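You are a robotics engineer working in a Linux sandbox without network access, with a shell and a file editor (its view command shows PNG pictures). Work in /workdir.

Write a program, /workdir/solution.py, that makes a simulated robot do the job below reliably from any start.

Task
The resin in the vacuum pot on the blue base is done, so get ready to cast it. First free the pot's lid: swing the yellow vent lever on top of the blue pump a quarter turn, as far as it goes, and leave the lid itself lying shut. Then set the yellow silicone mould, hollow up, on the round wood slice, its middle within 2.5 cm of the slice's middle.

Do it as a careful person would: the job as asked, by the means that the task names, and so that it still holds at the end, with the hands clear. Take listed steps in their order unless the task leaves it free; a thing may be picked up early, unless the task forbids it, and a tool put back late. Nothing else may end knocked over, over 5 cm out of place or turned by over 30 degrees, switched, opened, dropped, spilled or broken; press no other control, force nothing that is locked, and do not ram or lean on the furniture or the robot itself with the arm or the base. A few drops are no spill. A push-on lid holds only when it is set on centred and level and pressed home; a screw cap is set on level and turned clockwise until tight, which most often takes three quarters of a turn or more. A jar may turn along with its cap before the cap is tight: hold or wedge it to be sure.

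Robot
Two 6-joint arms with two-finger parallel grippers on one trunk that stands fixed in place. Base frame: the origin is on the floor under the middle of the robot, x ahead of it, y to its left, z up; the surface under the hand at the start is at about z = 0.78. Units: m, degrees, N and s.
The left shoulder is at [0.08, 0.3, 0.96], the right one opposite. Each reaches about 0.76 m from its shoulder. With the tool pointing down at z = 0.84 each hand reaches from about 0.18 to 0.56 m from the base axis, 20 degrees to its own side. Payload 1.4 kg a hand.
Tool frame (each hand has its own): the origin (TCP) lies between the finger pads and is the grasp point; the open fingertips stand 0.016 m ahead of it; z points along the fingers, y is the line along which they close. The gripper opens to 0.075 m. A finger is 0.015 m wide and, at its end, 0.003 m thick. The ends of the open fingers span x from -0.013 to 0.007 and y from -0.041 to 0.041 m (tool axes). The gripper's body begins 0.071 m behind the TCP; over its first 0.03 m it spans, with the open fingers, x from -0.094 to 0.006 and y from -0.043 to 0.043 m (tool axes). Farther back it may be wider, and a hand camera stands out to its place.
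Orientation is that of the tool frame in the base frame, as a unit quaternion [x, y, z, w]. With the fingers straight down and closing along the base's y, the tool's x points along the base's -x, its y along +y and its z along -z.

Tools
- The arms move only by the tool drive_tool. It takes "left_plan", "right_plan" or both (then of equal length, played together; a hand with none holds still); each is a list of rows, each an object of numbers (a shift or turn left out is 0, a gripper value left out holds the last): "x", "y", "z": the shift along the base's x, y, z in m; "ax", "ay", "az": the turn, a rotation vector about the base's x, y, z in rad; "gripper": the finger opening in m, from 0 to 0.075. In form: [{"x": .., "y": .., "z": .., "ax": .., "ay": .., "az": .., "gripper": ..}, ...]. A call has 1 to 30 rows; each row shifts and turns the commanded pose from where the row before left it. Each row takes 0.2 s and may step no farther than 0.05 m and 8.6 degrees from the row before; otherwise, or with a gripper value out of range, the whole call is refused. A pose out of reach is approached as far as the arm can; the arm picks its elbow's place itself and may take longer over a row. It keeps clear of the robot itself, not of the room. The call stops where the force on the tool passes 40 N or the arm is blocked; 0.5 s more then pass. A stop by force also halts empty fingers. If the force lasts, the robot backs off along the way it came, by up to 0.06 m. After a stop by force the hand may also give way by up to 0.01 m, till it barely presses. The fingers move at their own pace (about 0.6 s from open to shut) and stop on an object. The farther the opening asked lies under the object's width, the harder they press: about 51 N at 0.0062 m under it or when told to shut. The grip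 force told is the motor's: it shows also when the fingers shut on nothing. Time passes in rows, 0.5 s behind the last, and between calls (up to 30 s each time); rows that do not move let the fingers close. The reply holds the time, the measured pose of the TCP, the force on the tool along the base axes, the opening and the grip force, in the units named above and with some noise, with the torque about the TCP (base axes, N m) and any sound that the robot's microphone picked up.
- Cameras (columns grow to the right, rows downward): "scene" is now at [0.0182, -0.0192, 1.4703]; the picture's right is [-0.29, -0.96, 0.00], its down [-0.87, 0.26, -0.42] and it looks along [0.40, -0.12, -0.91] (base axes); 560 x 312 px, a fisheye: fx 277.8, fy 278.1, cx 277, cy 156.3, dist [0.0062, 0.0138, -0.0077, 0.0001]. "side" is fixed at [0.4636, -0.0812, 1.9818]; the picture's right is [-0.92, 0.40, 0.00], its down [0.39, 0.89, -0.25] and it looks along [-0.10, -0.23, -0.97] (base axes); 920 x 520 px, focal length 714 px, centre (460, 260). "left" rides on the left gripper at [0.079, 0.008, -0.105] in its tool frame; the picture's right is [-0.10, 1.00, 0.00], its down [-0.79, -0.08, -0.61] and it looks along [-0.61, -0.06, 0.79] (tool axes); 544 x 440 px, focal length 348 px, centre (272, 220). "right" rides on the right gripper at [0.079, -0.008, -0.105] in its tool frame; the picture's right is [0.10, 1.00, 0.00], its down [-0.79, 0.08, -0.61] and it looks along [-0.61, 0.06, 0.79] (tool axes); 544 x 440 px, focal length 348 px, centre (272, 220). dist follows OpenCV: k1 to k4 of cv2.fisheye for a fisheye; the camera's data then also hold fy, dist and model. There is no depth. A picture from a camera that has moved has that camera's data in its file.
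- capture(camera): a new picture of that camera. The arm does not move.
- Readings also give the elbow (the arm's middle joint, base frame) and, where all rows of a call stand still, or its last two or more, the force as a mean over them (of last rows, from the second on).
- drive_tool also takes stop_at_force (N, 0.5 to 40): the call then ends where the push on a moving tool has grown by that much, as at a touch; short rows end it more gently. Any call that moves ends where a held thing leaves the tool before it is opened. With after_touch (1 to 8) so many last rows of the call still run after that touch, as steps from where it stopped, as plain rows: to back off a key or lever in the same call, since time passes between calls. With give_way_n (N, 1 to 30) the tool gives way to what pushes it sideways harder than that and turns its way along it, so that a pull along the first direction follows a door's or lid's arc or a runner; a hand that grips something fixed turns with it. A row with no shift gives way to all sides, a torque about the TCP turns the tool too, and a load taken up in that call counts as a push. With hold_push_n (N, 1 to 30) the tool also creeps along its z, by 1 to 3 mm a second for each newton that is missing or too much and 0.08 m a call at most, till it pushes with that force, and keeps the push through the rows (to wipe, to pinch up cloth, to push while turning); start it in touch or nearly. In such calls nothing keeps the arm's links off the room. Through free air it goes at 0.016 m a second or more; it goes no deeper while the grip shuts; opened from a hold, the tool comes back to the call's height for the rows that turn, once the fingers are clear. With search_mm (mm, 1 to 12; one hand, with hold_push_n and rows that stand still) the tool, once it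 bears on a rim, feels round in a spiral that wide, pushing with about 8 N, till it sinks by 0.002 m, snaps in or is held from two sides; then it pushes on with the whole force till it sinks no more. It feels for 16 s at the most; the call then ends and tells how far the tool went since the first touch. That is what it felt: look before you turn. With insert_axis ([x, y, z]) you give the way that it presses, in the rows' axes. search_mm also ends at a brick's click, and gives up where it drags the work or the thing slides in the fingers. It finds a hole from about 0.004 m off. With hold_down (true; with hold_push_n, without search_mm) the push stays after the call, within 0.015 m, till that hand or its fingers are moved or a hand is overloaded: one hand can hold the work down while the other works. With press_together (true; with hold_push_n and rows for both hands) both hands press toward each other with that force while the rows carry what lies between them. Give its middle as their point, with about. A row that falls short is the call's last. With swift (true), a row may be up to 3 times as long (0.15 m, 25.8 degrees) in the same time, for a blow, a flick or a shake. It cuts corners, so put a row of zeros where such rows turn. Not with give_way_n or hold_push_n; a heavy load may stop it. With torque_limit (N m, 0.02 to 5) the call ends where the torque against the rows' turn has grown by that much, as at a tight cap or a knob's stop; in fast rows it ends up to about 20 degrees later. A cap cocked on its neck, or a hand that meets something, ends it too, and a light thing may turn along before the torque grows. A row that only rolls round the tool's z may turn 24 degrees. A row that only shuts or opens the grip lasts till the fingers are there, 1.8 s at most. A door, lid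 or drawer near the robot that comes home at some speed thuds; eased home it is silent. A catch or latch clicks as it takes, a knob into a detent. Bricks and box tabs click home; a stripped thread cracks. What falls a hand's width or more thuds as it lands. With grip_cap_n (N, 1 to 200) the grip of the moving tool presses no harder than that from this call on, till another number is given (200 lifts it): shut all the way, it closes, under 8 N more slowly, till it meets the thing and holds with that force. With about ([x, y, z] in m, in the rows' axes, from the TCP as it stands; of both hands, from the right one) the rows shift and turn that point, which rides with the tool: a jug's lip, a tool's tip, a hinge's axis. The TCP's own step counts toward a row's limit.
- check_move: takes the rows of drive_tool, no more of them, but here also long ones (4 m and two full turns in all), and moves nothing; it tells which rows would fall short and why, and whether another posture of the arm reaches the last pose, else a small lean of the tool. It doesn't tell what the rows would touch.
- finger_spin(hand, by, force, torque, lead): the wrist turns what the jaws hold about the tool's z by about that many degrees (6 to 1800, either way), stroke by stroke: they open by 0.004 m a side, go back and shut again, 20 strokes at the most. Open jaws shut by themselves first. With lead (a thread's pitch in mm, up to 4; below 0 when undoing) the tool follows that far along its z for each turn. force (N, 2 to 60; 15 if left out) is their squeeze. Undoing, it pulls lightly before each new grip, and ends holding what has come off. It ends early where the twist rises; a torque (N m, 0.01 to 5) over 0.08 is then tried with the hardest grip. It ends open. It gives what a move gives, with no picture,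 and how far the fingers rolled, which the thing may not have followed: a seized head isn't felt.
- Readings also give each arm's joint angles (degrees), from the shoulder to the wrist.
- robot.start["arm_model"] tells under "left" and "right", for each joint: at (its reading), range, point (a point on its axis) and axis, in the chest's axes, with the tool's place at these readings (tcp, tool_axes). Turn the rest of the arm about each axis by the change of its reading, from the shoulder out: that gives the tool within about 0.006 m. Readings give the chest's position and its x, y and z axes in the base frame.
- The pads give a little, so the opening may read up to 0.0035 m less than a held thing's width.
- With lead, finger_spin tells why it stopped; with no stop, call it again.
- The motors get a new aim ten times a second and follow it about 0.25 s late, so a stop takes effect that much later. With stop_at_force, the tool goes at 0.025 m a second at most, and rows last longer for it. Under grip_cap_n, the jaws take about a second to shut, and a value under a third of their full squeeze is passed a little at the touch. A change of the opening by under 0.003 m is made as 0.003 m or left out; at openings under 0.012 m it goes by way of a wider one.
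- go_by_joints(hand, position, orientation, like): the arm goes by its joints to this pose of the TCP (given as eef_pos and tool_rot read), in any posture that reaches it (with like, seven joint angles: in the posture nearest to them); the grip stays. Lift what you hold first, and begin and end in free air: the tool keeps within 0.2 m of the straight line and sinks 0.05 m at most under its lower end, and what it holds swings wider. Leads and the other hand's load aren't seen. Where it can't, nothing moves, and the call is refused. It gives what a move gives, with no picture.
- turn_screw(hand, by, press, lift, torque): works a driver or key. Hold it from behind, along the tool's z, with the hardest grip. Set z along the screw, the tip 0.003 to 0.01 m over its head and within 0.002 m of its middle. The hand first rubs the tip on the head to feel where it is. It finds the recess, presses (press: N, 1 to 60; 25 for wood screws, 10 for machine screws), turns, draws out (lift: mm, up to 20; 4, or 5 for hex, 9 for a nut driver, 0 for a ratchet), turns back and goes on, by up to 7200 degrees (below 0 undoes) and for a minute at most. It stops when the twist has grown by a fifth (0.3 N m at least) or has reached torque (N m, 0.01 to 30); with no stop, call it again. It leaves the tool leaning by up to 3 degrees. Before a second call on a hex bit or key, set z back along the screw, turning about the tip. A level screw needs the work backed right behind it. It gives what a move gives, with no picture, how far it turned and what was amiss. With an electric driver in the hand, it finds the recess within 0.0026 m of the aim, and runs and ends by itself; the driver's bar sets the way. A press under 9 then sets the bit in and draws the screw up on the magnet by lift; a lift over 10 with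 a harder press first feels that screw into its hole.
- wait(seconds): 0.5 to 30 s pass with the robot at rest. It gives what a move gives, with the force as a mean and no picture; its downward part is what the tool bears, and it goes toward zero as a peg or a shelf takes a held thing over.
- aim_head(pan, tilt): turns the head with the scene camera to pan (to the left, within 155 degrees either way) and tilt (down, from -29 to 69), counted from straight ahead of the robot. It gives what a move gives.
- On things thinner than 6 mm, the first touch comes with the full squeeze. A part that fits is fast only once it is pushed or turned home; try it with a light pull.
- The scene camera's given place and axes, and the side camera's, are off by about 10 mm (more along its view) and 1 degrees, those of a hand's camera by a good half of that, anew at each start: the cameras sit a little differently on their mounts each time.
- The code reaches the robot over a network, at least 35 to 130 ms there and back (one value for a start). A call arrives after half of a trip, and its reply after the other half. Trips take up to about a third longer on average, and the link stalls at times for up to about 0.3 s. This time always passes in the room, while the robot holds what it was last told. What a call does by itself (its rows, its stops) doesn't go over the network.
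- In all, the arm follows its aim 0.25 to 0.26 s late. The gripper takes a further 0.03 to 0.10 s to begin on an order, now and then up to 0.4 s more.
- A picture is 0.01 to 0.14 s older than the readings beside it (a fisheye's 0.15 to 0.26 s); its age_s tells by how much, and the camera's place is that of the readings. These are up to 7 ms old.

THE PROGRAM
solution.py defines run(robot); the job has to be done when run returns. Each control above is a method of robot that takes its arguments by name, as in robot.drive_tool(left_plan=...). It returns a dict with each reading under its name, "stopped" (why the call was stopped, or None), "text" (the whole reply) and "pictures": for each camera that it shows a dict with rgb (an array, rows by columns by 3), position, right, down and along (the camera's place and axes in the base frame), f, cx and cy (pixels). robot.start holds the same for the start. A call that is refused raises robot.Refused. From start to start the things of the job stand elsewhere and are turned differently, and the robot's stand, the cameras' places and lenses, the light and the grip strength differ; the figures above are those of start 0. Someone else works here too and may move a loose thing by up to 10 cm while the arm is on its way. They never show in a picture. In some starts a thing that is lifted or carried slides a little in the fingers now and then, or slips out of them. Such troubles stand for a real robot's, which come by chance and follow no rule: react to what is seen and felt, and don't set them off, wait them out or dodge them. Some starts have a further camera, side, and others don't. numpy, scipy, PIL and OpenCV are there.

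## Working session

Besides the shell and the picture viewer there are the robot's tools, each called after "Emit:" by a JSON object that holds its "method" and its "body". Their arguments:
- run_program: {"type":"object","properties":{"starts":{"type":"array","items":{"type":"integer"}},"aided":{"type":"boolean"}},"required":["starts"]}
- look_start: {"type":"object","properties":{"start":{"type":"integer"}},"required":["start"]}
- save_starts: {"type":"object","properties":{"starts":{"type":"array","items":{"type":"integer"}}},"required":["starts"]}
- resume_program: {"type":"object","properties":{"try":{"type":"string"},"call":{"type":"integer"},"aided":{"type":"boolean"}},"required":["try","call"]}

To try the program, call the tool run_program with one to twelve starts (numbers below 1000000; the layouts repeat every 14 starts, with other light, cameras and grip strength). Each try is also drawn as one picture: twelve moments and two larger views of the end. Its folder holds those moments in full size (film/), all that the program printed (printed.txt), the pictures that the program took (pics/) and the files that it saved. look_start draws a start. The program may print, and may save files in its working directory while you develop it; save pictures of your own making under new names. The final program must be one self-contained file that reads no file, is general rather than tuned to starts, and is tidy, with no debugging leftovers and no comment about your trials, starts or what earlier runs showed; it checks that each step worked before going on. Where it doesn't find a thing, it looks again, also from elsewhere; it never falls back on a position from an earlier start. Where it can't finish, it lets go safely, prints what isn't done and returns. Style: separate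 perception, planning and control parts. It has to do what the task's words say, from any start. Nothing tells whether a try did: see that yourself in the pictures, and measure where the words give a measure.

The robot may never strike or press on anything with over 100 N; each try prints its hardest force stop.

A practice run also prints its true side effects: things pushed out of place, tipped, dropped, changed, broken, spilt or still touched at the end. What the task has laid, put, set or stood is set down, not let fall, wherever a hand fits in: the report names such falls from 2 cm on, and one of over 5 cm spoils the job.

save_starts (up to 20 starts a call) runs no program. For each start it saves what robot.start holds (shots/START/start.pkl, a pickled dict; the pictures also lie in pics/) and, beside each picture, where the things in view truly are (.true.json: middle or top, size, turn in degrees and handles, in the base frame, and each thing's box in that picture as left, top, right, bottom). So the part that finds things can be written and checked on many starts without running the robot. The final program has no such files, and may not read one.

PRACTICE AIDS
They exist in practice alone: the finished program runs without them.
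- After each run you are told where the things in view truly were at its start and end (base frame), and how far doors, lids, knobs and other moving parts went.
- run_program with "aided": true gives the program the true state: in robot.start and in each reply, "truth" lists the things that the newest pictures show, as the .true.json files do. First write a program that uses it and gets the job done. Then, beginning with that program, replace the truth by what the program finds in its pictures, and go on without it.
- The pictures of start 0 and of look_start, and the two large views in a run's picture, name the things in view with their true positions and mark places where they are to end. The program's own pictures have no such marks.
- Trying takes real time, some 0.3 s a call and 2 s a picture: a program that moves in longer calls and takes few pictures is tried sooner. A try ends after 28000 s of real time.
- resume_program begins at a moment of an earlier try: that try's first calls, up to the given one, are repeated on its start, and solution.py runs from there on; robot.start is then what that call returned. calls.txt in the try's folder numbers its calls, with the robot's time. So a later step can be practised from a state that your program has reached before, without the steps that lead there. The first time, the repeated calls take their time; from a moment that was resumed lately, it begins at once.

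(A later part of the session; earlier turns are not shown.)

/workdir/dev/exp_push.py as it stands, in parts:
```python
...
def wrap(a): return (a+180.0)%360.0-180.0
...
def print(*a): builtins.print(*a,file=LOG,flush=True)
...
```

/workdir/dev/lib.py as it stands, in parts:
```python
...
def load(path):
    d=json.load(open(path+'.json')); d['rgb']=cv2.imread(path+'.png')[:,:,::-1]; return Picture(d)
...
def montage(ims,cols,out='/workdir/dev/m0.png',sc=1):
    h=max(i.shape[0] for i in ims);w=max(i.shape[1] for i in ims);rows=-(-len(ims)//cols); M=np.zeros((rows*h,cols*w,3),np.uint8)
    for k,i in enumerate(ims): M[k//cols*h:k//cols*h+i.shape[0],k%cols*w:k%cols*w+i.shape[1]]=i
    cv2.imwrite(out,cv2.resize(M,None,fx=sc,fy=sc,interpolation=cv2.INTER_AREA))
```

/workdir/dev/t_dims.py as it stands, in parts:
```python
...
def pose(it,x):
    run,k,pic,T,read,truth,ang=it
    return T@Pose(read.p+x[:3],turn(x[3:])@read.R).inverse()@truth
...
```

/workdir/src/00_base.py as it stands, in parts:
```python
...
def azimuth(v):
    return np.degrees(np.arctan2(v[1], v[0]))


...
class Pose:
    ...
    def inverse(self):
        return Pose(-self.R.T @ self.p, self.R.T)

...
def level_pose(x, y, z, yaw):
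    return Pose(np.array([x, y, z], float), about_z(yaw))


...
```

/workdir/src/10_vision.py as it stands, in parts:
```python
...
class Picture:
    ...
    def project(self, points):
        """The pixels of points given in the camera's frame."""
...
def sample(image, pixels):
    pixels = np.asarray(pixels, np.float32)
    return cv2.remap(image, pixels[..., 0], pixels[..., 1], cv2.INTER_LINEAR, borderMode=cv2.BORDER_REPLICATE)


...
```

```bash
cd /workdir; cat dev/lib.py dev/kin2.py dev/kinlib.py dev/ctl.py dev/exp_push.py dev/mont.py
```

```text
import glob,json,pickle,sys,time
for _f in sorted(glob.glob('/workdir/src/*.py')): exec(compile(open(_f).read(),_f,'exec'))
np.set_printoptions(precision=3,suppress=True,linewidth=170)
def load(path):
    d=json.load(open(path+'.json')); d['rgb']=cv2.imread(path+'.png')[:,:,::-1]; return Picture(d)
def nominal(side):
    s=1 if side=='left' else -1
    C=Rotation.from_matrix(np.array([[-.098*s,.9952,0],[-.7874,-.0776*s,-.6116],[-.6086,-.06*s,.7912]]).T).as_matrix()
    return Pose(np.array([.079,.008*s,-.1055]),C).inverse()
def canvas(pic,g=0.7): return np.ascontiguousarray(((pic.rgb/255)**g*255).astype(np.uint8)[:,:,::-1])
def dots(im,uv,col=(0,255,0)):
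    for u,v in np.round(uv).astype(int):
        if 0<=u<im.shape[1] and 0<=v<im.shape[0]: im[v,u]=col; im[min(v+1,im.shape[0]-1),u]=col
def montage(ims,cols,out='/workdir/dev/m0.png',sc=1):
    h=max(i.shape[0] for i in ims);w=max(i.shape[1] for i in ims);rows=-(-len(ims)//cols); M=np.zeros((rows*h,cols*w,3),np.uint8)
    for k,i in enumerate(ims): M[k//cols*h:k//cols*h+i.shape[0],k%cols*w:k%cols*w+i.shape[1]]=i
    cv2.imwrite(out,cv2.resize(M,None,fx=sc,fy=sc,interpolation=cv2.INTER_AREA))
import numpy as np
def unit(v):
    v=np.asarray(v,float); return v/np.linalg.norm(v)
def wrap(a): return (a+180.0)%360.0-180.0
class ArmModel:
    """Closed-form kinematics of one arm: base yaw, three pitch joints, wrist yaw, roll."""
    MOVING=[0,1,3,4,5,6]
    def __init__(self,start,side):
        m=start['arm_model'][side]
        pt=np.array(m['point'])+start['chest position']; ax=np.array(m['axis'])
        tcp=np.array(m['tcp'])+start['chest position']; R=np.array(m['tool_axes']).T
        self.base=np.array([pt[0,0],pt[0,1],pt[1,2]])
        self.shoulder=np.linalg.norm(pt[1]-self.base)
        wrist=pt[5]+ax[5]*np.dot(pt[6]-pt[5],ax[5])
        self.upper=np.linalg.norm(pt[3]-pt[1]); self.fore=np.linalg.norm(pt[4]-pt[3]); self.link=np.linalg.norm(wrist-pt[4])
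        self.wrist_in_tool=R.T@(wrist-tcp)
        angles,axes,_,_=self._geometry(tcp,R)
        self.sign=np.sign(np.sum(axes*ax[self.MOVING],axis=1))
        self.zero=np.array(m['at'])[self.MOVING]-self.sign*angles
        self.range=np.array(m['range'])[self.MOVING]
    def _geometry(self,p,R):
        up=np.array([0,0,1.0])
        w=p+R@self.wrist_in_tool
        out=unit((w-self.base)*[1,1,0]); side=np.cross(up,out)
        z=R[:,2]; ahead=unit(z-side*np.dot(z,side)); normal=np.cross(ahead,side)
        sh=self.base+self.shoulder*out; knuckle=w-self.link*ahead
        r,h=np.dot(knuckle-sh,out),knuckle[2]-sh[2]; d=np.hypot(r,h)
        bend=np.arccos(np.clip((d*d-self.upper**2-self.fore**2)/(2*self.upper*self.fore),-1,1))
        dip=-np.arctan2(h,r)-np.arctan2(self.fore*np.sin(bend),self.upper+self.fore*np.cos(bend))
        pitch=np.arctan2(-ahead[2],np.dot(ahead,out))
        ang=[np.arctan2(out[1],out[0]),dip,bend,pitch-dip-bend,np.arcsin(np.clip(np.dot(z,side),-1,1)),np.arctan2(np.dot(normal,R[:,1]),-np.dot(normal,R[:,0]))]
        elbow=sh+self.upper*(np.cos(dip)*out-np.sin(dip)*up)
        return np.degrees(ang),np.array([up,side,side,side,normal,z]),self.upper+self.fore-d,np.array([sh,elbow,knuckle,w])
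    def solve(self,p,R):
        a,_,slack,pts=self._geometry(np.asarray(p,float),R)
        q=wrap(self.zero+self.sign*a)
        return q,slack,np.min(np.minimum(q-self.range[:,0],self.range[:,1]-q)),pts
if __name__=='__main__':
    import pickle,sys
    from kin import *
    np.set_printoptions(precision=3,suppress=True,linewidth=150)
    for s in (0,1):
      d=pickle.load(open(f'shots/{s}/start.pkl','rb'))
      for side in ('left','right'):
        A=Arm(d,side);B=ArmModel(d,side)
        for q in ([10,40,0,80,20,60,30],[-30,60,0,40,-20,130,-70]):
            print(q,B.solve(*A.fk(q))[:3])
    for piv,h in (((0.75,0.022),0),((0.75,0.072),0),((0.617,-0.515),-45),((0.546,-0.515),-45),((0.528,0.7),90)):
        Rp=Rot.from_euler('z',h,degrees=True).as_matrix()
        for side in ('left','right'):
            B=ArmModel(d,side); res=[]
            for pitch in (0,5,10,15,20,25,30,35,40,45):
                best=None
                for a in range(-20,91,2):
                    f=np.array([np.cos(np.radians(a)),np.sin(np.radians(a)),0]);n=np.array([-f[1],f[0],0])
                    R=ori(a+h,pitch);ok=True
                    for F in (np.array([.006,-.04,.957])+.012*f-.012*n,np.array([-.028,.005,.957])):
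                        p=np.r_[piv,0]+Rp@F-R@[0,-.0375,.016]
                        q,sl,mg,_=B.solve(p,R); ok&=sl>0.003 and mg>3
                    if ok: best=a
                res.append((pitch,best))
            print(piv,side,[r for r in res if r[1] is not None])
import numpy as np
def unit(v):
    v=np.asarray(v,float); return v/np.linalg.norm(v)
def wrap(a): return (a+180.0)%360.0-180.0
class ArmModel:
    """Closed-form kinematics of one arm: base yaw, three pitch joints, wrist yaw, roll."""
    MOVING=[0,1,3,4,5,6]
    def __init__(self,start,side):
        m=start['arm_model'][side]
        pt=np.array(m['point'])+start['chest position']; ax=np.array(m['axis'])
        tcp=np.array(m['tcp'])+start['chest position']; R=np.array(m['tool_axes']).T
        self.base=np.array([pt[0,0],pt[0,1],pt[1,2]])
        self.shoulder=np.linalg.norm(pt[1]-self.base)
        wrist=pt[5]+ax[5]*np.dot(pt[6]-pt[5],ax[5])
        self.upper=np.linalg.norm(pt[3]-pt[1]); self.fore=np.linalg.norm(pt[4]-pt[3]); self.link=np.linalg.norm(wrist-pt[4])
        self.wrist_in_tool=R.T@(wrist-tcp)
        angles,axes,_,_=self._geometry(tcp,R)
        self.sign=np.sign(np.sum(axes*ax[self.MOVING],axis=1))
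        self.zero=np.array(m['at'])[self.MOVING]-self.sign*angles
        self.range=np.array(m['range'])[self.MOVING]
    def _geometry(self,p,R):
        up=np.array([0,0,1.0])
        w=p+R@self.wrist_in_tool
        out=unit((w-self.base)*[1,1,0]); side=np.cross(up,out)
        z=R[:,2]; ahead=unit(z-side*np.dot(z,side)); normal=np.cross(ahead,side)
        sh=self.base+self.shoulder*out; knuckle=w-self.link*ahead
        r,h=np.dot(knuckle-sh,out),knuckle[2]-sh[2]; d=np.hypot(r,h)
        bend=np.arccos(np.clip((d*d-self.upper**2-self.fore**2)/(2*self.upper*self.fore),-1,1))
        dip=-np.arctan2(h,r)-np.arctan2(self.fore*np.sin(bend),self.upper+self.fore*np.cos(bend))
        pitch=np.arctan2(-ahead[2],np.dot(ahead,out))
        ang=[np.arctan2(out[1],out[0]),dip,bend,pitch-dip-bend,np.arcsin(np.clip(np.dot(z,side),-1,1)),np.arctan2(np.dot(normal,R[:,1]),-np.dot(normal,R[:,0]))]
        elbow=sh+self.upper*(np.cos(dip)*out-np.sin(dip)*up)
        return np.degrees(ang),np.array([up,side,side,side,normal,z]),self.upper+self.fore-d,np.array([sh,elbow,knuckle,w])
    def solve(self,p,R):
        a,_,slack,pts=self._geometry(np.asarray(p,float),R)
        q=wrap(self.zero+self.sign*a)
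        return q,slack,np.min(np.minimum(q-self.range[:,0],self.range[:,1]-q)),pts
def rz(a): return Rot.from_euler('z',a,degrees=True).as_matrix()
def dirv(a): return np.array([np.cos(np.radians(a)),np.sin(np.radians(a)),0.0])
class Hand:
    def __init__(s,robot,side):
        s.robot=robot;s.side=side;s.model=ArmModel(robot.start,side);s.take(robot.start);s.cp,s.cR=s.p.copy(),s.R.copy()
    def take(s,r):
        s.r=r;s.p=np.array(r[s.side+'_eef_pos']);s.R=Rot.from_quat(r[s.side+'_tool_rot']).as_matrix();s.f=np.array(r[s.side+'_ft_force']);s.gap=r[s.side+'_finger_gap']
        if r['stopped']: s.cp,s.cR=s.p.copy(),s.R.copy();print('STOP',r['stopped'])
        return r
    def goj(s,p,R):
        s.cp,s.cR=np.array(p,float),R
        return s.take(s.robot.go_by_joints(hand=s.side,position=[float(v) for v in p],orientation=quat(R)))
    def move(s,pts,R=None,step=0.03,grip=None,**k):
        rows=[]
        for p in pts:
            R=s.cR if R is None else R
            d=np.array(p)-s.cp;w=Rot.from_matrix(R@s.cR.T).as_rotvec()
            n=int(max(1,np.ceil(np.linalg.norm(d)/step),np.ceil(np.linalg.norm(w)/0.12)))
            for i in range(n):
                row=dict(zip(['x','y','z','ax','ay','az'],map(float,np.r_[d,w]/n)))
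                if grip is not None: row['gripper']=grip
                rows.append(row)
            s.cp,s.cR=np.array(p,float),R
        return s.take(s.robot.drive_tool(**{s.side+'_plan':rows},**k))
    def err(s): return (s.p-s.cp)*1000,np.degrees(Rot.from_matrix(s.R@s.cR.T).as_rotvec())
def thing(r,name):
    t=[t for t in r.get('truth',[]) if t['name']==name]
    return t[0] if t else None
import numpy as np, pickle, time
from scipy.spatial.transform import Rotation as Rot
np.set_printoptions(precision=4,suppress=True,linewidth=150)
def ori(az,pitch,roll=0):
    a,p=np.radians([az,pitch])
    z=np.array([np.cos(a)*np.cos(p),np.sin(a)*np.cos(p),-np.sin(p)]); y=np.array([-np.sin(a),np.cos(a),0]); x=np.cross(y,z)
    return np.c_[x,y,z]@Rot.from_euler('z',roll,degrees=True).as_matrix()
def quat(R): return [float(v) for v in Rot.from_matrix(R).as_quat()]
def goj(robot,hand,p,R,**k):
    try:
        r=robot.go_by_joints(hand=hand,position=[float(v) for v in p],orientation=quat(R),**k)
        print('goj',hand,np.array(p),'->',r[hand+'_eef_pos'],np.degrees(Rot.from_matrix(Rot.from_quat(r[hand+'_tool_rot']).as_matrix()@R.T).as_rotvec()),r[hand+'_joint angles'],r['stopped'],r['clock'])
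        return r
    except robot.Refused as e:
        print('refused',e)
import numpy as np
def unit(v):
    v=np.asarray(v,float); return v/np.linalg.norm(v)
def wrap(a): return (a+180.0)%360.0-180.0
class ArmModel:
    """Closed-form kinematics of one arm: base yaw, three pitch joints, wrist yaw, roll."""
    MOVING=[0,1,3,4,5,6]
    def __init__(self,start,side):
        m=start['arm_model'][side]
        pt=np.array(m['point'])+start['chest position']; ax=np.array(m['axis'])
        tcp=np.array(m['tcp'])+start['chest position']; R=np.array(m['tool_axes']).T
        self.base=np.array([pt[0,0],pt[0,1],pt[1,2]])
        self.shoulder=np.linalg.norm(pt[1]-self.base)
        wrist=pt[5]+ax[5]*np.dot(pt[6]-pt[5],ax[5])
        self.upper=np.linalg.norm(pt[3]-pt[1]); self.fore=np.linalg.norm(pt[4]-pt[3]); self.link=np.linalg.norm(wrist-pt[4])
        self.wrist_in_tool=R.T@(wrist-tcp)
        angles,axes,_,_=self._geometry(tcp,R)
        self.sign=np.sign(np.sum(axes*ax[self.MOVING],axis=1))
        self.zero=np.array(m['at'])[self.MOVING]-self.sign*angles
        self.range=np.array(m['range'])[self.MOVING]
    def _geometry(self,p,R):
        up=np.array([0,0,1.0])
        w=p+R@self.wrist_in_tool
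        out=unit((w-self.base)*[1,1,0]); side=np.cross(up,out)
        z=R[:,2]; ahead=unit(z-side*np.dot(z,side)); normal=np.cross(ahead,side)
        sh=self.base+self.shoulder*out; knuckle=w-self.link*ahead
        r,h=np.dot(knuckle-sh,out),knuckle[2]-sh[2]; d=np.hypot(r,h)
        bend=np.arccos(np.clip((d*d-self.upper**2-self.fore**2)/(2*self.upper*self.fore),-1,1))
        dip=-np.arctan2(h,r)-np.arctan2(self.fore*np.sin(bend),self.upper+self.fore*np.cos(bend))
        pitch=np.arctan2(-ahead[2],np.dot(ahead,out))
        ang=[np.arctan2(out[1],out[0]),dip,bend,pitch-dip-bend,np.arcsin(np.clip(np.dot(z,side),-1,1)),np.arctan2(np.dot(normal,R[:,1]),-np.dot(normal,R[:,0]))]
        elbow=sh+self.upper*(np.cos(dip)*out-np.sin(dip)*up)
        return np.degrees(ang),np.array([up,side,side,side,normal,z]),self.upper+self.fore-d,np.array([sh,elbow,knuckle,w])
    def solve(self,p,R):
        a,_,slack,pts=self._geometry(np.asarray(p,float),R)
        q=wrap(self.zero+self.sign*a)
        return q,slack,np.min(np.minimum(q-self.range[:,0],self.range[:,1]-q)),pts
def rz(a): return Rot.from_euler('z',a,degrees=True).as_matrix()
def dirv(a): return np.array([np.cos(np.radians(a)),np.sin(np.radians(a)),0.0])
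class Hand:
    def __init__(s,robot,side):
        s.robot=robot;s.side=side;s.model=ArmModel(robot.start,side);s.take(robot.start);s.cp,s.cR=s.p.copy(),s.R.copy()
    def take(s,r):
        s.r=r;s.p=np.array(r[s.side+'_eef_pos']);s.R=Rot.from_quat(r[s.side+'_tool_rot']).as_matrix();s.f=np.array(r[s.side+'_ft_force']);s.gap=r[s.side+'_finger_gap']
        if r['stopped']: s.cp,s.cR=s.p.copy(),s.R.copy();print('STOP',r['stopped'])
        return r
    def goj(s,p,R):
        s.cp,s.cR=np.array(p,float),R
        return s.take(s.robot.go_by_joints(hand=s.side,position=[float(v) for v in p],orientation=quat(R)))
    def move(s,pts,R=None,step=0.03,grip=None,**k):
        rows=[]
        for p in pts:
            R=s.cR if R is None else R
            d=np.array(p)-s.cp;w=Rot.from_matrix(R@s.cR.T).as_rotvec()
            n=int(max(1,np.ceil(np.linalg.norm(d)/step),np.ceil(np.linalg.norm(w)/0.12)))
            for i in range(n):
                row=dict(zip(['x','y','z','ax','ay','az'],map(float,np.r_[d,w]/n)))
                if grip is not None: row['gripper']=grip
                rows.append(row)
            s.cp,s.cR=np.array(p,float),R
        return s.take(s.robot.drive_tool(**{s.side+'_plan':rows},**k))
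    def err(s): return str((s.p-s.cp)*1000)+str(np.degrees(Rot.from_matrix(s.R@s.cR.T).as_rotvec()))
def thing(r,name):
    t=[t for t in r.get('truth',[]) if t['name']==name]
    return t[0] if t else None
import builtins
LOG=open('log.txt','w')
def print(*a): builtins.print(*a,file=LOG,flush=True)
np.set_printoptions(precision=1)
def run(robot):
    v=thing(robot.start,'vent valve'); piv=np.array(v['pivot']); d=np.array(v['handles'][0])-piv
    h=round((np.degrees(np.arctan2(d[1],d[0]))+90)/45)*45; Rp=rz(h); O=np.r_[piv[:2],0]
    if h==90: side,a,pitch='left',12,10
    elif h==0: side,a,pitch=('right',54,5) if piv[1]<0.05 else ('right',46,0)
    else: side,a,pitch='right',65,35
    H=Hand(robot,side)
    f=dirv(a);n=dirv(a+90);zf=np.array([0,0,0.955]);tip=np.array([0,-.0375,.016])
    def tcp(F,R): return O+Rp@F-R@tip
    R=ori(a+h,pitch)
    H.move([H.p+[0,0,0.17]],step=0.045)
    c0=np.array([.006,-.04,0])+zf
    F0=c0+.012*f-.012*n
    Rl=ori(a+h-10,40); back=unit((H.model.base-O)*[1,1,0]); pl=tcp(F0-0.06*f+[0,0,.07],Rl)
    while H.model.solve(pl,Rl)[1]<0.01: pl=pl+0.005*back
    H.goj(pl,Rl); print(Rp.T@(pl-O)*1000)
    robot.capture(camera=side)
    H.move([tcp(F0-0.06*f,R)],R); print(H.err())
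    robot.capture(camera=side)
    H.move([tcp(F0,R)],R,step=0.015); print(H.err())
    bias=H.cp-H.p
    H.move([tcp(F0,R)+bias],R,step=0.015); print(H.err(),H.f)
    robot.capture(camera=side)
    for th in (0,10,20,30,45,60,75,90,100,110):
        t_=min(th,90)
        u=dirv(-90-t_);t=dirv(-180-t_);delta=90-t_-a
        F=(0.04*u-0.006*t+0.012*f if delta>0 else 0.028*u-0.006*t)+zf+0.004*(n if delta>0 else t)+(th-t_)*0.0005*t
        r=H.move([tcp(F,R)+bias],R,step=0.005)
        print(th,'err',H.err(),'force',Rp.T@H.f,'now',(thing(r,'vent valve') or {}).get('now'))
        if th in (30,110): robot.capture(camera=side)
    H.move([H.cp-Rp@[0,0.02,0]],step=0.01)
    r=H.move([H.cp-Rp@f*0.06],step=0.02)
    print((thing(robot.capture(camera=side),'vent valve') or {}).get('now'))
import sys,cv2,numpy as np
# usage: mont.py out cols scale files...
out,cols,sc=sys.argv[1],int(sys.argv[2]),float(sys.argv[3]); fs=sys.argv[4:]
ims=[]
for f in fs:
    g=1
    if f.endswith(':g'): f=f[:-2]; g=0.6
    im=cv2.imread(f); im=((im/255.)**g*255).astype(np.uint8); im=cv2.resize(im,None,fx=sc,fy=sc,interpolation=cv2.INTER_AREA if sc<1 else cv2.INTER_CUBIC)
    cv2.putText(im,'/'.join(f.split('/')[-3::2])[:-4],(3,14),0,0.45,(0,255,0),1); ims.append(im)
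h=max(i.shape[0] for i in ims);w=max(i.shape[1] for i in ims)
rows=-(-len(ims)//cols); M=np.zeros((rows*h,cols*w,3),np.uint8)
for k,i in enumerate(ims): M[k//cols*h:k//cols*h+i.shape[0],k%cols*w:k%cols*w+i.shape[1]]=i
cv2.imwrite(out,M)
```

View /workdir/start0/pics/000_side.png

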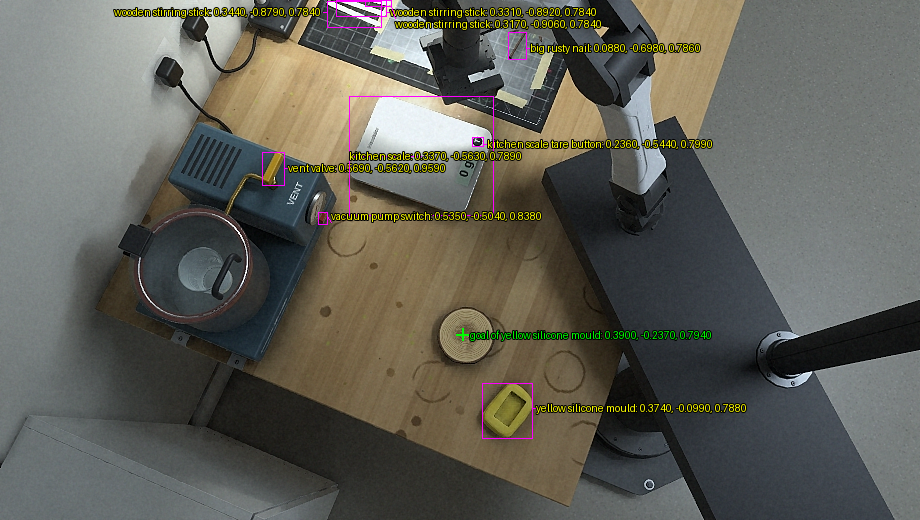

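```bash
cd /workdir; ls shots/0 shots/0/pics; cat shots/0/pics/000_scene.true.json | head -c 3000; echo; cat dev/head.py; cat dev/summ.py; ls runs/003_start9/pics | grep png | tr '\n' ' '; cd dev; python mont.py m0.png 3 1.0 $(for i in 0 1 2 3 4 5 6 7 8 9 10 11 ; do echo shots/$i/pics/000_scene.png; done)
```

```text
shots/0:
pics
start.pkl

shots/0/pics:
000_left.json
000_left.png
000_left.true.json
000_right.json
000_right.png
000_right.true.json
000_scene.json
000_scene.png
000_scene.true.json
000_side.json
000_side.png
000_side.true.json
{"time_s": 0.0, "things": [{"name": "vent valve", "centre": [0.569, -0.562, 0.959], "handles": [[0.564, -0.567, 0.96]], "moves": "turns", "axis": [0.0, 0.0, -1.0], "pivot": [0.581, -0.55, 0.951], "now": 0.0, "shut_open": [0.0, 90.0], "box": [384, 23, 401, 34]}, {"name": "yellow silicone mould", "centre": [0.374, -0.099, 0.788], "size": [0.061, 0.084, 0.016], "yaw": -60.0, "tilt": 0, "foot_top_z": [0.78, 0.796], "box": [253, 128, 282, 155]}, {"name": "large wood slice face", "top": [0.39, -0.237, 0.794], "size": [0.052, 0.052], "yaw": 168.0}, {"name": "rusty nail", "centre": [0.157, -0.695, 0.785], "size": [0.052, 0.006, 0.006], "yaw": -118.0, "tilt": 2, "foot_top_z": [0.781, 0.789]}, {"name": "kitchen scale tare button", "centre": [0.236, -0.544, 0.799], "handles": [[0.236, -0.544, 0.801]], "moves": "slides", "axis": [0.0, 0.0, -1.0], "now": -0.0, "shut_open": [0.0, 0.002]}, {"name": "rusty nail", "centre": [0.202, -0.742, 0.785], "size": [0.05, 0.006, 0.006], "yaw": -90.0, "tilt": 2, "foot_top_z": [0.781, 0.789]}, {"name": "big rusty nail", "centre": [0.088, -0.698, 0.786], "size": [0.064, 0.008, 0.008], "yaw": -142.0, "tilt": 2, "foot_top_z": [0.781, 0.791], "box": [465, 167, 480, 180]}, {"name": "kitchen scale", "centre": [0.337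, -0.563, 0.789], "size": [0.17, 0.22, 0.018], "yaw": -133.0, "tilt": 0, "foot_top_z": [0.78, 0.798], "box": [379, 83, 438, 153]}, {"name": "dry piece of bark", "centre": [0.172, -0.792, 0.786], "size": [0.044, 0.07, 0.007], "yaw": -135.0, "tilt": 0, "foot_top_z": [0.783, 0.79]}, {"name": "compass", "centre": [0.08, -0.764, 0.79], "size": [0.035, 0.04, 0.01], "yaw": -118.0, "tilt": 8, "foot_top_z": [0.782, 0.798], "box": [482, 165, 491, 176]}, {"name": "wooden stirring stick", "centre": [0.344, -0.879, 0.784], "size": [0.114, 0.01, 0.002], "yaw": -49.0, "tilt": 0, "foot_top_z": [0.783, 0.785]}, {"name": "foam brush", "centre": [0.06, -0.915, 0.79], "size": [0.145, 0.026, 0.016], "yaw": -166.0, "tilt": 2, "foot_top_z": [0.78, 0.8], "box": [501, 146, 524, 181]}, {"name": "wooden stirring stick", "centre": [0.331, -0.892, 0.784], "size": [0.114, 0.01, 0.002], "yaw": -44.0, "tilt": 0, "foot_top_z": [0.783, 0.785]}, {"name": "wooden stirring stick", "centre": [0.317, -0.906, 0.784], "size": [0.114, 0.01, 0.002], "yaw": -39.0, "tilt": 0, "foot_top_z": [0.783, 0.785]}, {"name": "resin-coated bark", "centre": [-0.033, -0.861, 0.787], "size": [0.05, 0.08, 0.008], "yaw": -135.0, "tilt": 0, "foot_top_z": [0.783, 0.791], "box": [509, 181, 521, 204]}, {"name": "vacuum pump switch", "centre": [0.535, -0.504, 0.838], "handles": [[0.533, -0.501, 0.837]], "moves": "turns", "axis": [0.71, 0.71, 0.0], "pivot": [0.537, -0.506, 0.838], "now": -14.0, "shut_open": [-14.0, 14.0]}]}
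import numpy as np, pickle, time
from scipy.spatial.transform import Rotation as Rot
np.set_printoptions(precision=4,suppress=True,linewidth=150)
def ori(az,pitch,roll=0):
    a,p=np.radians([az,pitch])
    z=np.array([np.cos(a)*np.cos(p),np.sin(a)*np.cos(p),-np.sin(p)]); y=np.array([-np.sin(a),np.cos(a),0]); x=np.cross(y,z)
    return np.c_[x,y,z]@Rot.from_euler('z',roll,degrees=True).as_matrix()
def quat(R): return [float(v) for v in Rot.from_matrix(R).as_quat()]
def goj(robot,hand,p,R,**k):
    try:
        r=robot.go_by_joints(hand=hand,position=[float(v) for v in p],orientation=quat(R),**k)
        print('goj',hand,np.array(p),'->',r[hand+'_eef_pos'],np.degrees(Rot.from_matrix(Rot.from_quat(r[hand+'_tool_rot']).as_matrix()@R.T).as_rotvec()),r[hand+'_joint angles'],r['stopped'],r['clock'])
        return r
    except robot.Refused as e:
        print('refused',e)
import pickle, json, sys, numpy as np, cv2
for s in range(20):
    d=pickle.load(open(f'shots/{s}/start.pkl','rb'))
    t={}
    for c in d['pictures']:
        for th in json.load(open(f'shots/{s}/pics/000_{c}.true.json'))['things']:
            if th['name'] not in t or (c=='scene'): t[th['name']]=th
    v=t.get('vent valve'); m=t.get('yellow silicone mould'); w=t.get('large wood slice face')
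    print(s,list(d['pictures']),'L',d['left_eef_pos'],'R',d['right_eef_pos'],d['head pan, tilt'], d['chest position'])
    if v:
        dd=np.array(v['handles'][0])-v['pivot']
        print('   valve',v['pivot'],v['handles'],v['axis'],v['now'],'dir',round(np.degrees(np.arctan2(dd[1],dd[0]))), 'box' in v)
    print('   mould',m and (m['centre'],m['size'],m['yaw'],m['tilt'],m['foot_top_z'],'box' in m), 'slice',w and (w['top'],w['size']))
ims=[]
for s in range(20):
    d=pickle.load(open(f'shots/{s}/start.pkl','rb'))
    im=d['pictures']['scene']['rgb'][:,:,::-1].copy()
    cv2.putText(im,str(s),(5,20),0,0.7,(0,255,0),2)
    ims.append(im)
for k in range(2):
    a=ims[k*9:(k+1)*9]
    cv2.imwrite(f'dev/m{k}.png',np.vstack([np.hstack(a[i*3:i*3+3]) for i in range(3)]))
000_left.png 000_right.png 000_scene.png 000_side.png 004_right.png 006_right.png 009_right.png 011_right.png 013_right.png 015_right.png 019_right.png 023_left.png 026_left.png 027_scene.png 
```

View /workdir/dev/m0.png

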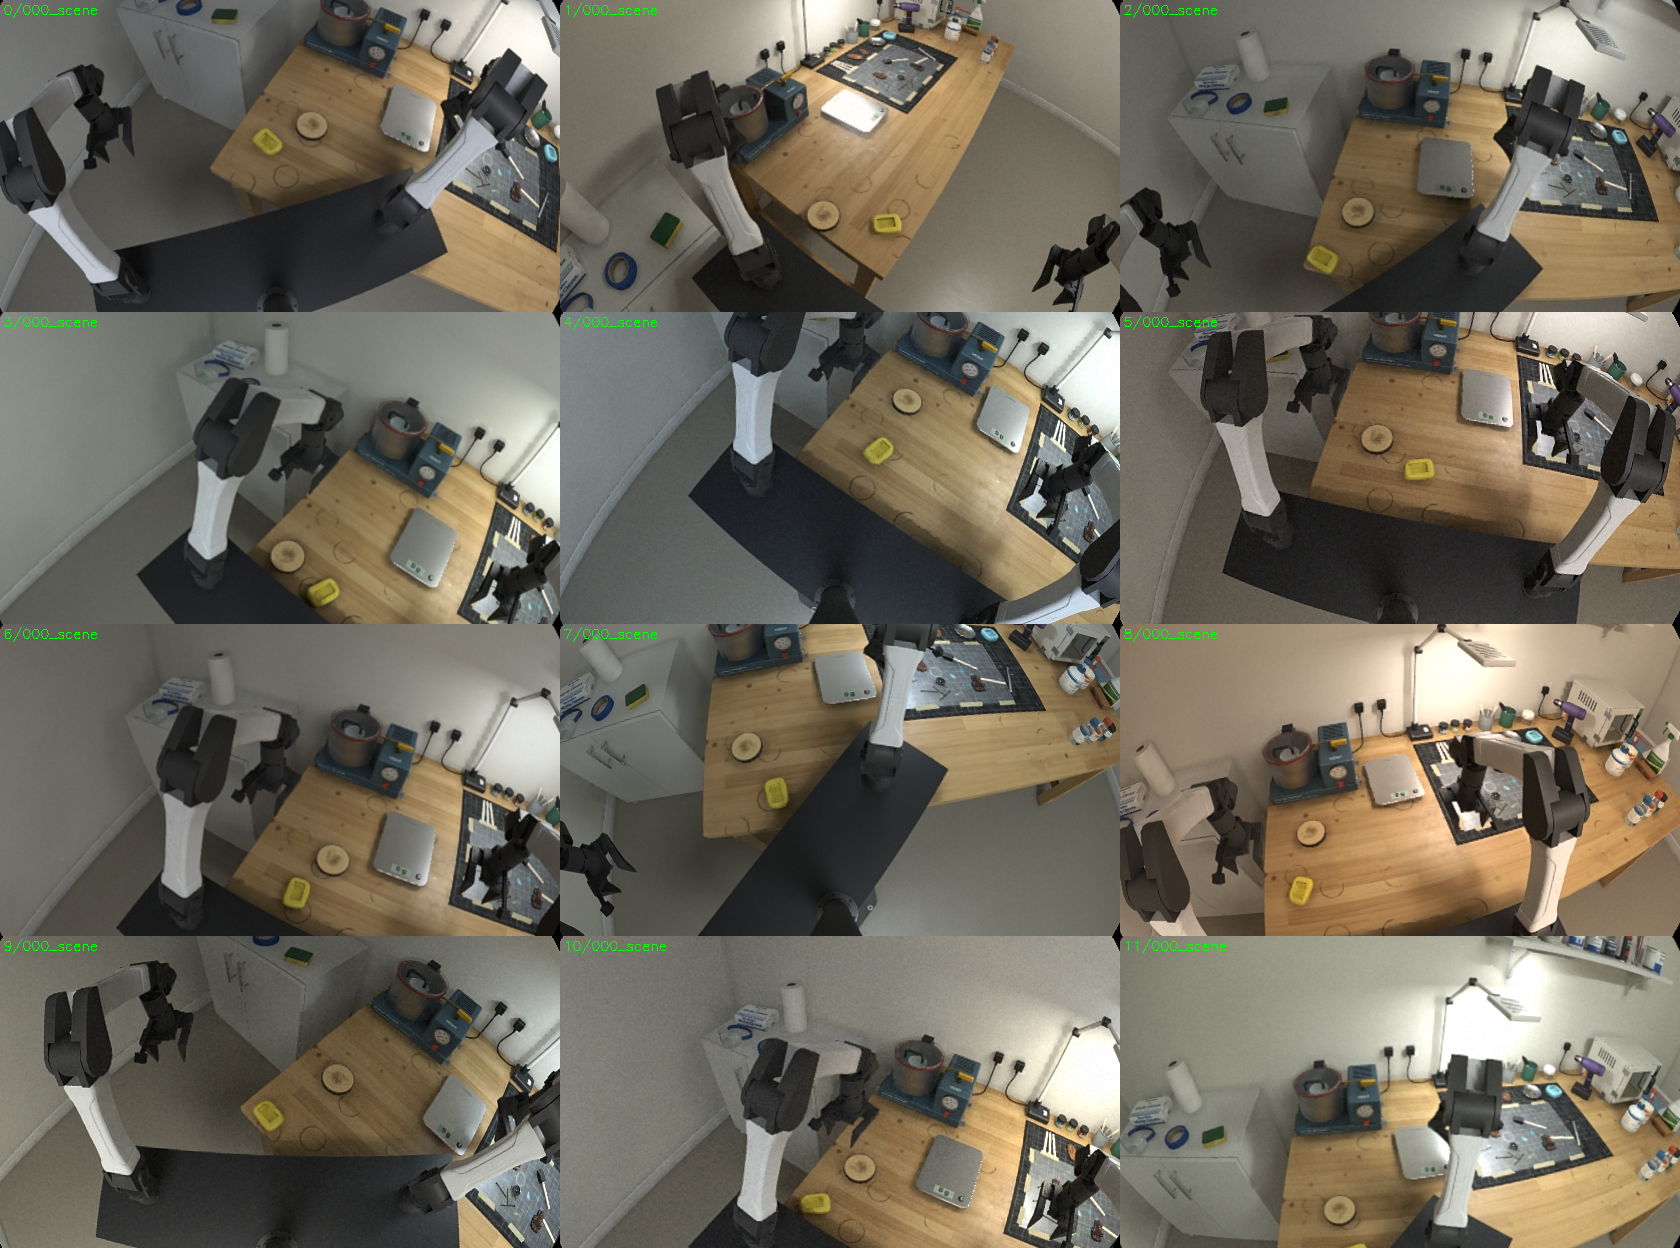

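```bash
cd /workdir/dev; python mont.py m0.png 3 1.0 runs/003_start9/pics/019_right.png runs/003_start9/pics/023_left.png runs/003_start9/pics/026_left.png; cat > t_lay.py <<'E'
from lib import *
for s in range(14):
    t={}
    for f in sorted(glob.glob(f'shots/{s}/pics/*.true.json')):
        for th in json.load(open(f))['things']: t[th['name']]=th
    v=t.get('vent valve'); m=t.get('yellow silicone mould'); w=t.get('large wood slice face'); k=t.get('kitchen scale')
    d=pickle.load(open(f'shots/{s}/start.pkl','rb'))
    print(s,'piv',v['pivot'][:2],'mould',m['centre'][:2],m['size'],'long',wrap(m['yaw']+90,180),'slice',w['top'][:2],'scale',k and k['centre'][:2],'L',d['left_eef_pos'][:2],'R',d['right_eef_pos'][:2])
E
python t_lay.py; cat runs/003_start9/pics/026_left.json; ls runs/003_start9 runs/003_start9/pics | head -40
```

```text
0 piv [0.581, -0.55] mould [0.374, -0.099] [0.061, 0.084, 0.016] long 30.0 slice [0.39, -0.237] scale [0.337, -0.563] L [0.3989, 0.2998] R [0.1877, -0.6268]
1 piv [0.528, 0.7] mould [0.381, 0.172] [0.061, 0.084, 0.016] long -46.0 slice [0.294, 0.327] scale None L [0.1882, 0.6275] R [0.3977, -0.2999]
2 piv [0.546, -0.585] mould [0.299, -0.016] [0.061, 0.084, 0.016] long 31.0 slice [0.363, -0.168] scale [0.338, -0.475] L [0.3966, 0.2985] R [0.1882, -0.6279]
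3 piv [0.75, 0.022] mould [0.23, 0.075] [0.061, 0.084, 0.016] long -20.0 slice [0.247, 0.209] scale [0.525, -0.094] L [0.3967, 0.3008] R [0.398, -0.3004]
4 piv [0.75, 0.022] mould [0.333, 0.123] [0.061, 0.084, 0.016] long -12.0 slice [0.527, 0.14] scale [0.692, -0.16] L [0.3937, 0.2996] R [0.394, -0.3005]
5 piv [0.75, 0.022] mould [0.323, 0.018] [0.061, 0.084, 0.016] long -71.0 slice [0.393, 0.15] scale [0.622, -0.16] L [0.3983, 0.2996] R [0.3974, -0.2975]
6 piv [0.75, 0.022] mould [0.261, 0.126] [0.061, 0.084, 0.016] long 12.0 slice [0.391, 0.081] scale [0.525, -0.106] L [0.3985, 0.3031] R [0.3968, -0.3026]
7 piv [0.581, -0.55] mould [0.255, -0.141] [0.061, 0.084, 0.016] long -34.0 slice [0.42, -0.194] scale [0.345, -0.571] L [0.3969, 0.2997] R [0.1884, -0.6276]
8 piv [0.75, 0.022] mould [0.362, 0.184] [0.061, 0.084, 0.016] long -21.0 slice [0.548, 0.14] scale [0.713, -0.16] L [0.3973, 0.2999] R [0.3982, -0.3001]
9 piv [0.546, -0.515] mould [0.288, 0.034] [0.061, 0.084, 0.016] long 43.0 slice [0.4, -0.156] scale [0.298, -0.525] L [0.3987, 0.2986] R [0.1884, -0.627]
10 piv [0.75, 0.072] mould [0.231, 0.275] [0.061, 0.084, 0.016] long -47.0 slice [0.394, 0.23] scale [0.525, -0.015] L [0.3991, 0.2998] R [0.3968, -0.3008]
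11 piv [0.546, -0.585] mould [0.235, -0.183] [0.061, 0.084, 0.016] long 62.0 slice [0.359, -0.261] scale [0.296, -0.593] L [0.3979, 0.2984] R [0.1885, -0.6272]
12 piv [0.75, 0.072] mould [0.302, 0.163] [0.061, 0.084, 0.016] long 72.0 slice [0.415, 0.19] scale [0.58, -0.11] L [0.3978, 0.2991] R [0.3954, -0.3007]
13 piv [0.617, -0.515] mould [0.475, -0.044] [0.061, 0.084, 0.016] long 9.0 slice [0.356, -0.121] scale [0.353, -0.508] L [0.3981, 0.2973] R [0.188, -0.6269]
{"position": [0.2399, 0.0955, 0.9339], "right": [0.7967, 0.6043, -0.0087], "down": [0.4767, -0.6196, 0.6236], "along": [0.3715, -0.5009, -0.7817], "f": 347.8, "cx": 272.0, "cy": 220.0, "age_s": 0.05}runs/003_start9:
calls.txt
film
film.png
pics
printed.txt
solution.py

runs/003_start9/pics:
000_left.json
000_left.png
000_right.json
000_right.png
000_scene.json
000_scene.png
000_side.json
000_side.png
004_right.json
004_right.png
006_right.json
006_right.png
009_right.json
009_right.png
011_right.json
011_right.png
013_right.json
013_right.png
015_right.json
015_right.png
019_right.json
019_right.png
023_left.json
023_left.png
026_left.json
026_left.png
027_scene.json
027_scene.png
```

View /workdir/dev/m0.png

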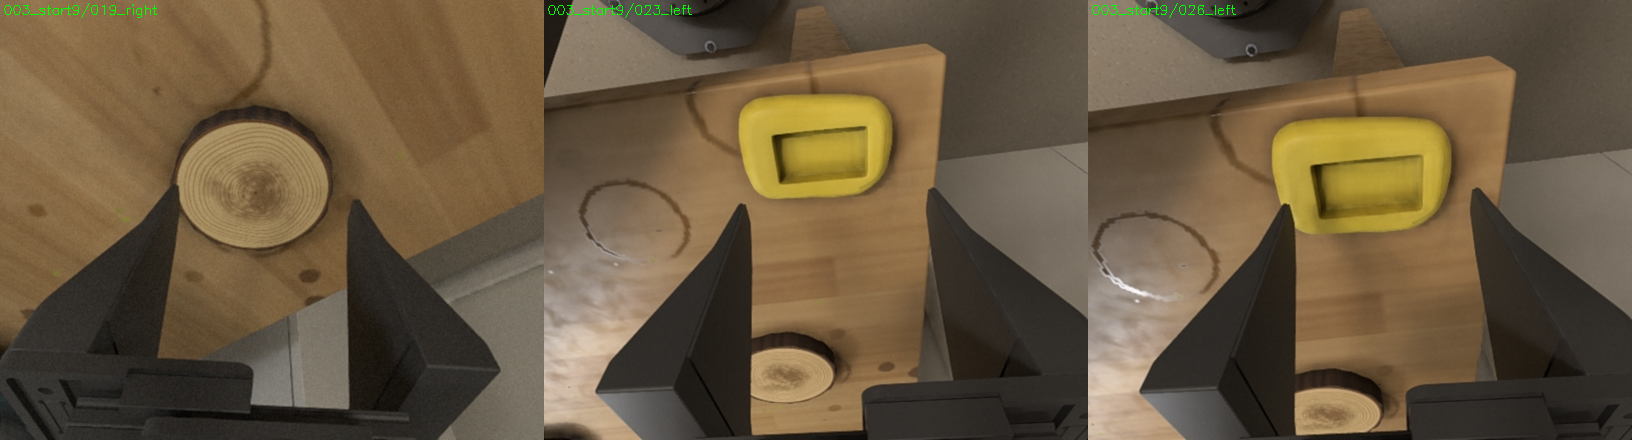

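Emit:
{"method": "save_starts", "body": {"starts": [20,21,22,23,24,25,26,27,28,29,30,31,32,33,34,35,36,37,38,39]}}

```text
shots/20: start.pkl, pics/000_scene.true.json, pics/000_right.true.json, pics/000_left.true.json, pics/000_side.true.json
shots/21: start.pkl, pics/000_scene.true.json, pics/000_right.true.json, pics/000_left.true.json, pics/000_side.true.json
shots/22: start.pkl, pics/000_scene.true.json, pics/000_right.true.json, pics/000_left.true.json, pics/000_side.true.json
shots/23: start.pkl, pics/000_scene.true.json, pics/000_right.true.json, pics/000_left.true.json, pics/000_side.true.json
shots/24: start.pkl, pics/000_scene.true.json, pics/000_right.true.json, pics/000_left.true.json, pics/000_side.true.json
shots/25: start.pkl, pics/000_scene.true.json, pics/000_right.true.json, pics/000_left.true.json, pics/000_side.true.json
shots/26: start.pkl, pics/000_scene.true.json, pics/000_right.true.json, pics/000_left.true.json, pics/000_side.true.json
shots/27: start.pkl, pics/000_scene.true.json, pics/000_right.true.json, pics/000_left.true.json, pics/000_side.true.json
shots/28: start.pkl, pics/000_scene.true.json, pics/000_right.true.json, pics/000_left.true.json, pics/000_side.true.json
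shots/29: start.pkl, pics/000_scene.true.json, pics/000_right.true.json, pics/000_left.true.json, pics/000_side.true.json
shots/30: start.pkl, pics/000_scene.true.json, pics/000_right.true.json, pics/000_left.true.json, pics/000_side.true.json
shots/31: start.pkl, pics/000_scene.true.json, pics/000_right.true.json, pics/000_left.true.json, pics/000_side.true.json
shots/32: start.pkl, pics/000_scene.true.json, pics/000_right.true.json, pics/000_left.true.json, pics/000_side.true.json
shots/33: start.pkl, pics/000_scene.true.json, pics/000_right.true.json, pics/000_left.true.json, pics/000_side.true.json
shots/34: start.pkl, pics/000_scene.true.json, pics/000_right.true.json, pics/000_left.true.json, pics/000_side.true.json
shots/35: start.pkl, pics/000_scene.true.json, pics/000_right.true.json, pics/000_left.true.json, pics/000_side.true.json
shots/36: start.pkl, pics/000_scene.true.json, pics/000_right.true.json, pics/000_left.true.json, pics/000_side.true.json
shots/37: start.pkl, pics/000_scene.true.json, pics/000_right.true.json, pics/000_left.true.json, pics/000_side.true.json
shots/38: start.pkl, pics/000_scene.true.json, pics/000_right.true.json, pics/000_left.true.json, pics/000_side.true.json
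shots/39: start.pkl, pics/000_scene.true.json, pics/000_right.true.json, pics/000_left.true.json, pics/000_side.true.json
```

Emit:
{"method": "save_starts", "body": {"starts": [40,41,42,43,44,45,46,47,48,49,50,51,52,53,54,55,56,57,58,59]}}

```text
shots/40: start.pkl, pics/000_scene.true.json, pics/000_right.true.json, pics/000_left.true.json, pics/000_side.true.json
shots/41: start.pkl, pics/000_scene.true.json, pics/000_right.true.json, pics/000_left.true.json, pics/000_side.true.json
shots/42: start.pkl, pics/000_scene.true.json, pics/000_right.true.json, pics/000_left.true.json, pics/000_side.true.json
shots/43: start.pkl, pics/000_scene.true.json, pics/000_right.true.json, pics/000_left.true.json, pics/000_side.true.json
shots/44: start.pkl, pics/000_scene.true.json, pics/000_right.true.json, pics/000_left.true.json, pics/000_side.true.json
shots/45: start.pkl, pics/000_scene.true.json, pics/000_right.true.json, pics/000_left.true.json, pics/000_side.true.json
shots/46: start.pkl, pics/000_scene.true.json, pics/000_right.true.json, pics/000_left.true.json, pics/000_side.true.json
shots/47: start.pkl, pics/000_scene.true.json, pics/000_right.true.json, pics/000_left.true.json, pics/000_side.true.json
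shots/48: start.pkl, pics/000_scene.true.json, pics/000_right.true.json, pics/000_left.true.json, pics/000_side.true.json
shots/49: start.pkl, pics/000_scene.true.json, pics/000_right.true.json, pics/000_left.true.json, pics/000_side.true.json
shots/50: start.pkl, pics/000_scene.true.json, pics/000_right.true.json, pics/000_left.true.json, pics/000_side.true.json
shots/51: start.pkl, pics/000_scene.true.json, pics/000_right.true.json, pics/000_left.true.json, pics/000_side.true.json
shots/52: start.pkl, pics/000_scene.true.json, pics/000_right.true.json, pics/000_left.true.json, pics/000_side.true.json
shots/53: start.pkl, pics/000_scene.true.json, pics/000_right.true.json, pics/000_left.true.json, pics/000_side.true.json
shots/54: start.pkl, pics/000_scene.true.json, pics/000_right.true.json, pics/000_left.true.json, pics/000_side.true.json
shots/55: start.pkl, pics/000_scene.true.json, pics/000_right.true.json, pics/000_left.true.json, pics/000_side.true.json
shots/56: start.pkl, pics/000_scene.true.json, pics/000_right.true.json, pics/000_left.true.json, pics/000_side.true.json
shots/57: start.pkl, pics/000_scene.true.json, pics/000_right.true.json, pics/000_left.true.json, pics/000_side.true.json
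shots/58: start.pkl, pics/000_scene.true.json, pics/000_right.true.json, pics/000_left.true.json, pics/000_side.true.json
shots/59: start.pkl, pics/000_scene.true.json, pics/000_right.true.json, pics/000_left.true.json, pics/000_side.true.json
```

```bash
cd /workdir/dev; cat >> lib.py <<'E'
def truth(s):
    t={}
    for f in sorted(glob.glob(f'/workdir/shots/{s}/pics/*.true.json')):
        for th in json.load(open(f))['things']: t[th['name']]=th
    v=t['vent valve']; m=t['yellow silicone mould']; w=t['large wood slice face']
    d=np.array(v['handles'][0])-v['pivot']; h=round((azimuth(d)+90)/45)*45
    return dict(pump=level_pose(*v['pivot'][:2],.78,h),mould=level_pose(*m['centre'][:2],.78,m['yaw']+90),slice=level_pose(*w['top'][:2],.78,0))
def ortho(pic,frame,half,step,z=0):
    g=np.arange(-half,half,step); X,Y=np.meshgrid(g,-g); P=np.stack([X,Y,0*X+z],-1)
    return sample(pic.rgb,pic.project(frame(P)))
E
cat > t_orth.py <<'E'
from lib import *
ims=[]
for s in range(60):
    T=truth(s)
    if s>=14:
        T0=truth(s%14); d=max(np.linalg.norm(T[k].p-T0[k].p) for k in T)
        if d>0.002: print(s,'differs',d)
    pic=load(f'shots/{s}/pics/000_scene')
    for k in ('slice','mould'):
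        im=ortho(pic,pic.pose.inverse()@T[k],0.08,0.00125,0.015)[:,:,::-1].astype(np.uint8).copy(); cv2.putText(im,str(s),(2,12),0,.4,(0,255,0)); ims.append(im)
montage(ims,12)
E
python t_orth.py
```

```text
(no output)
```

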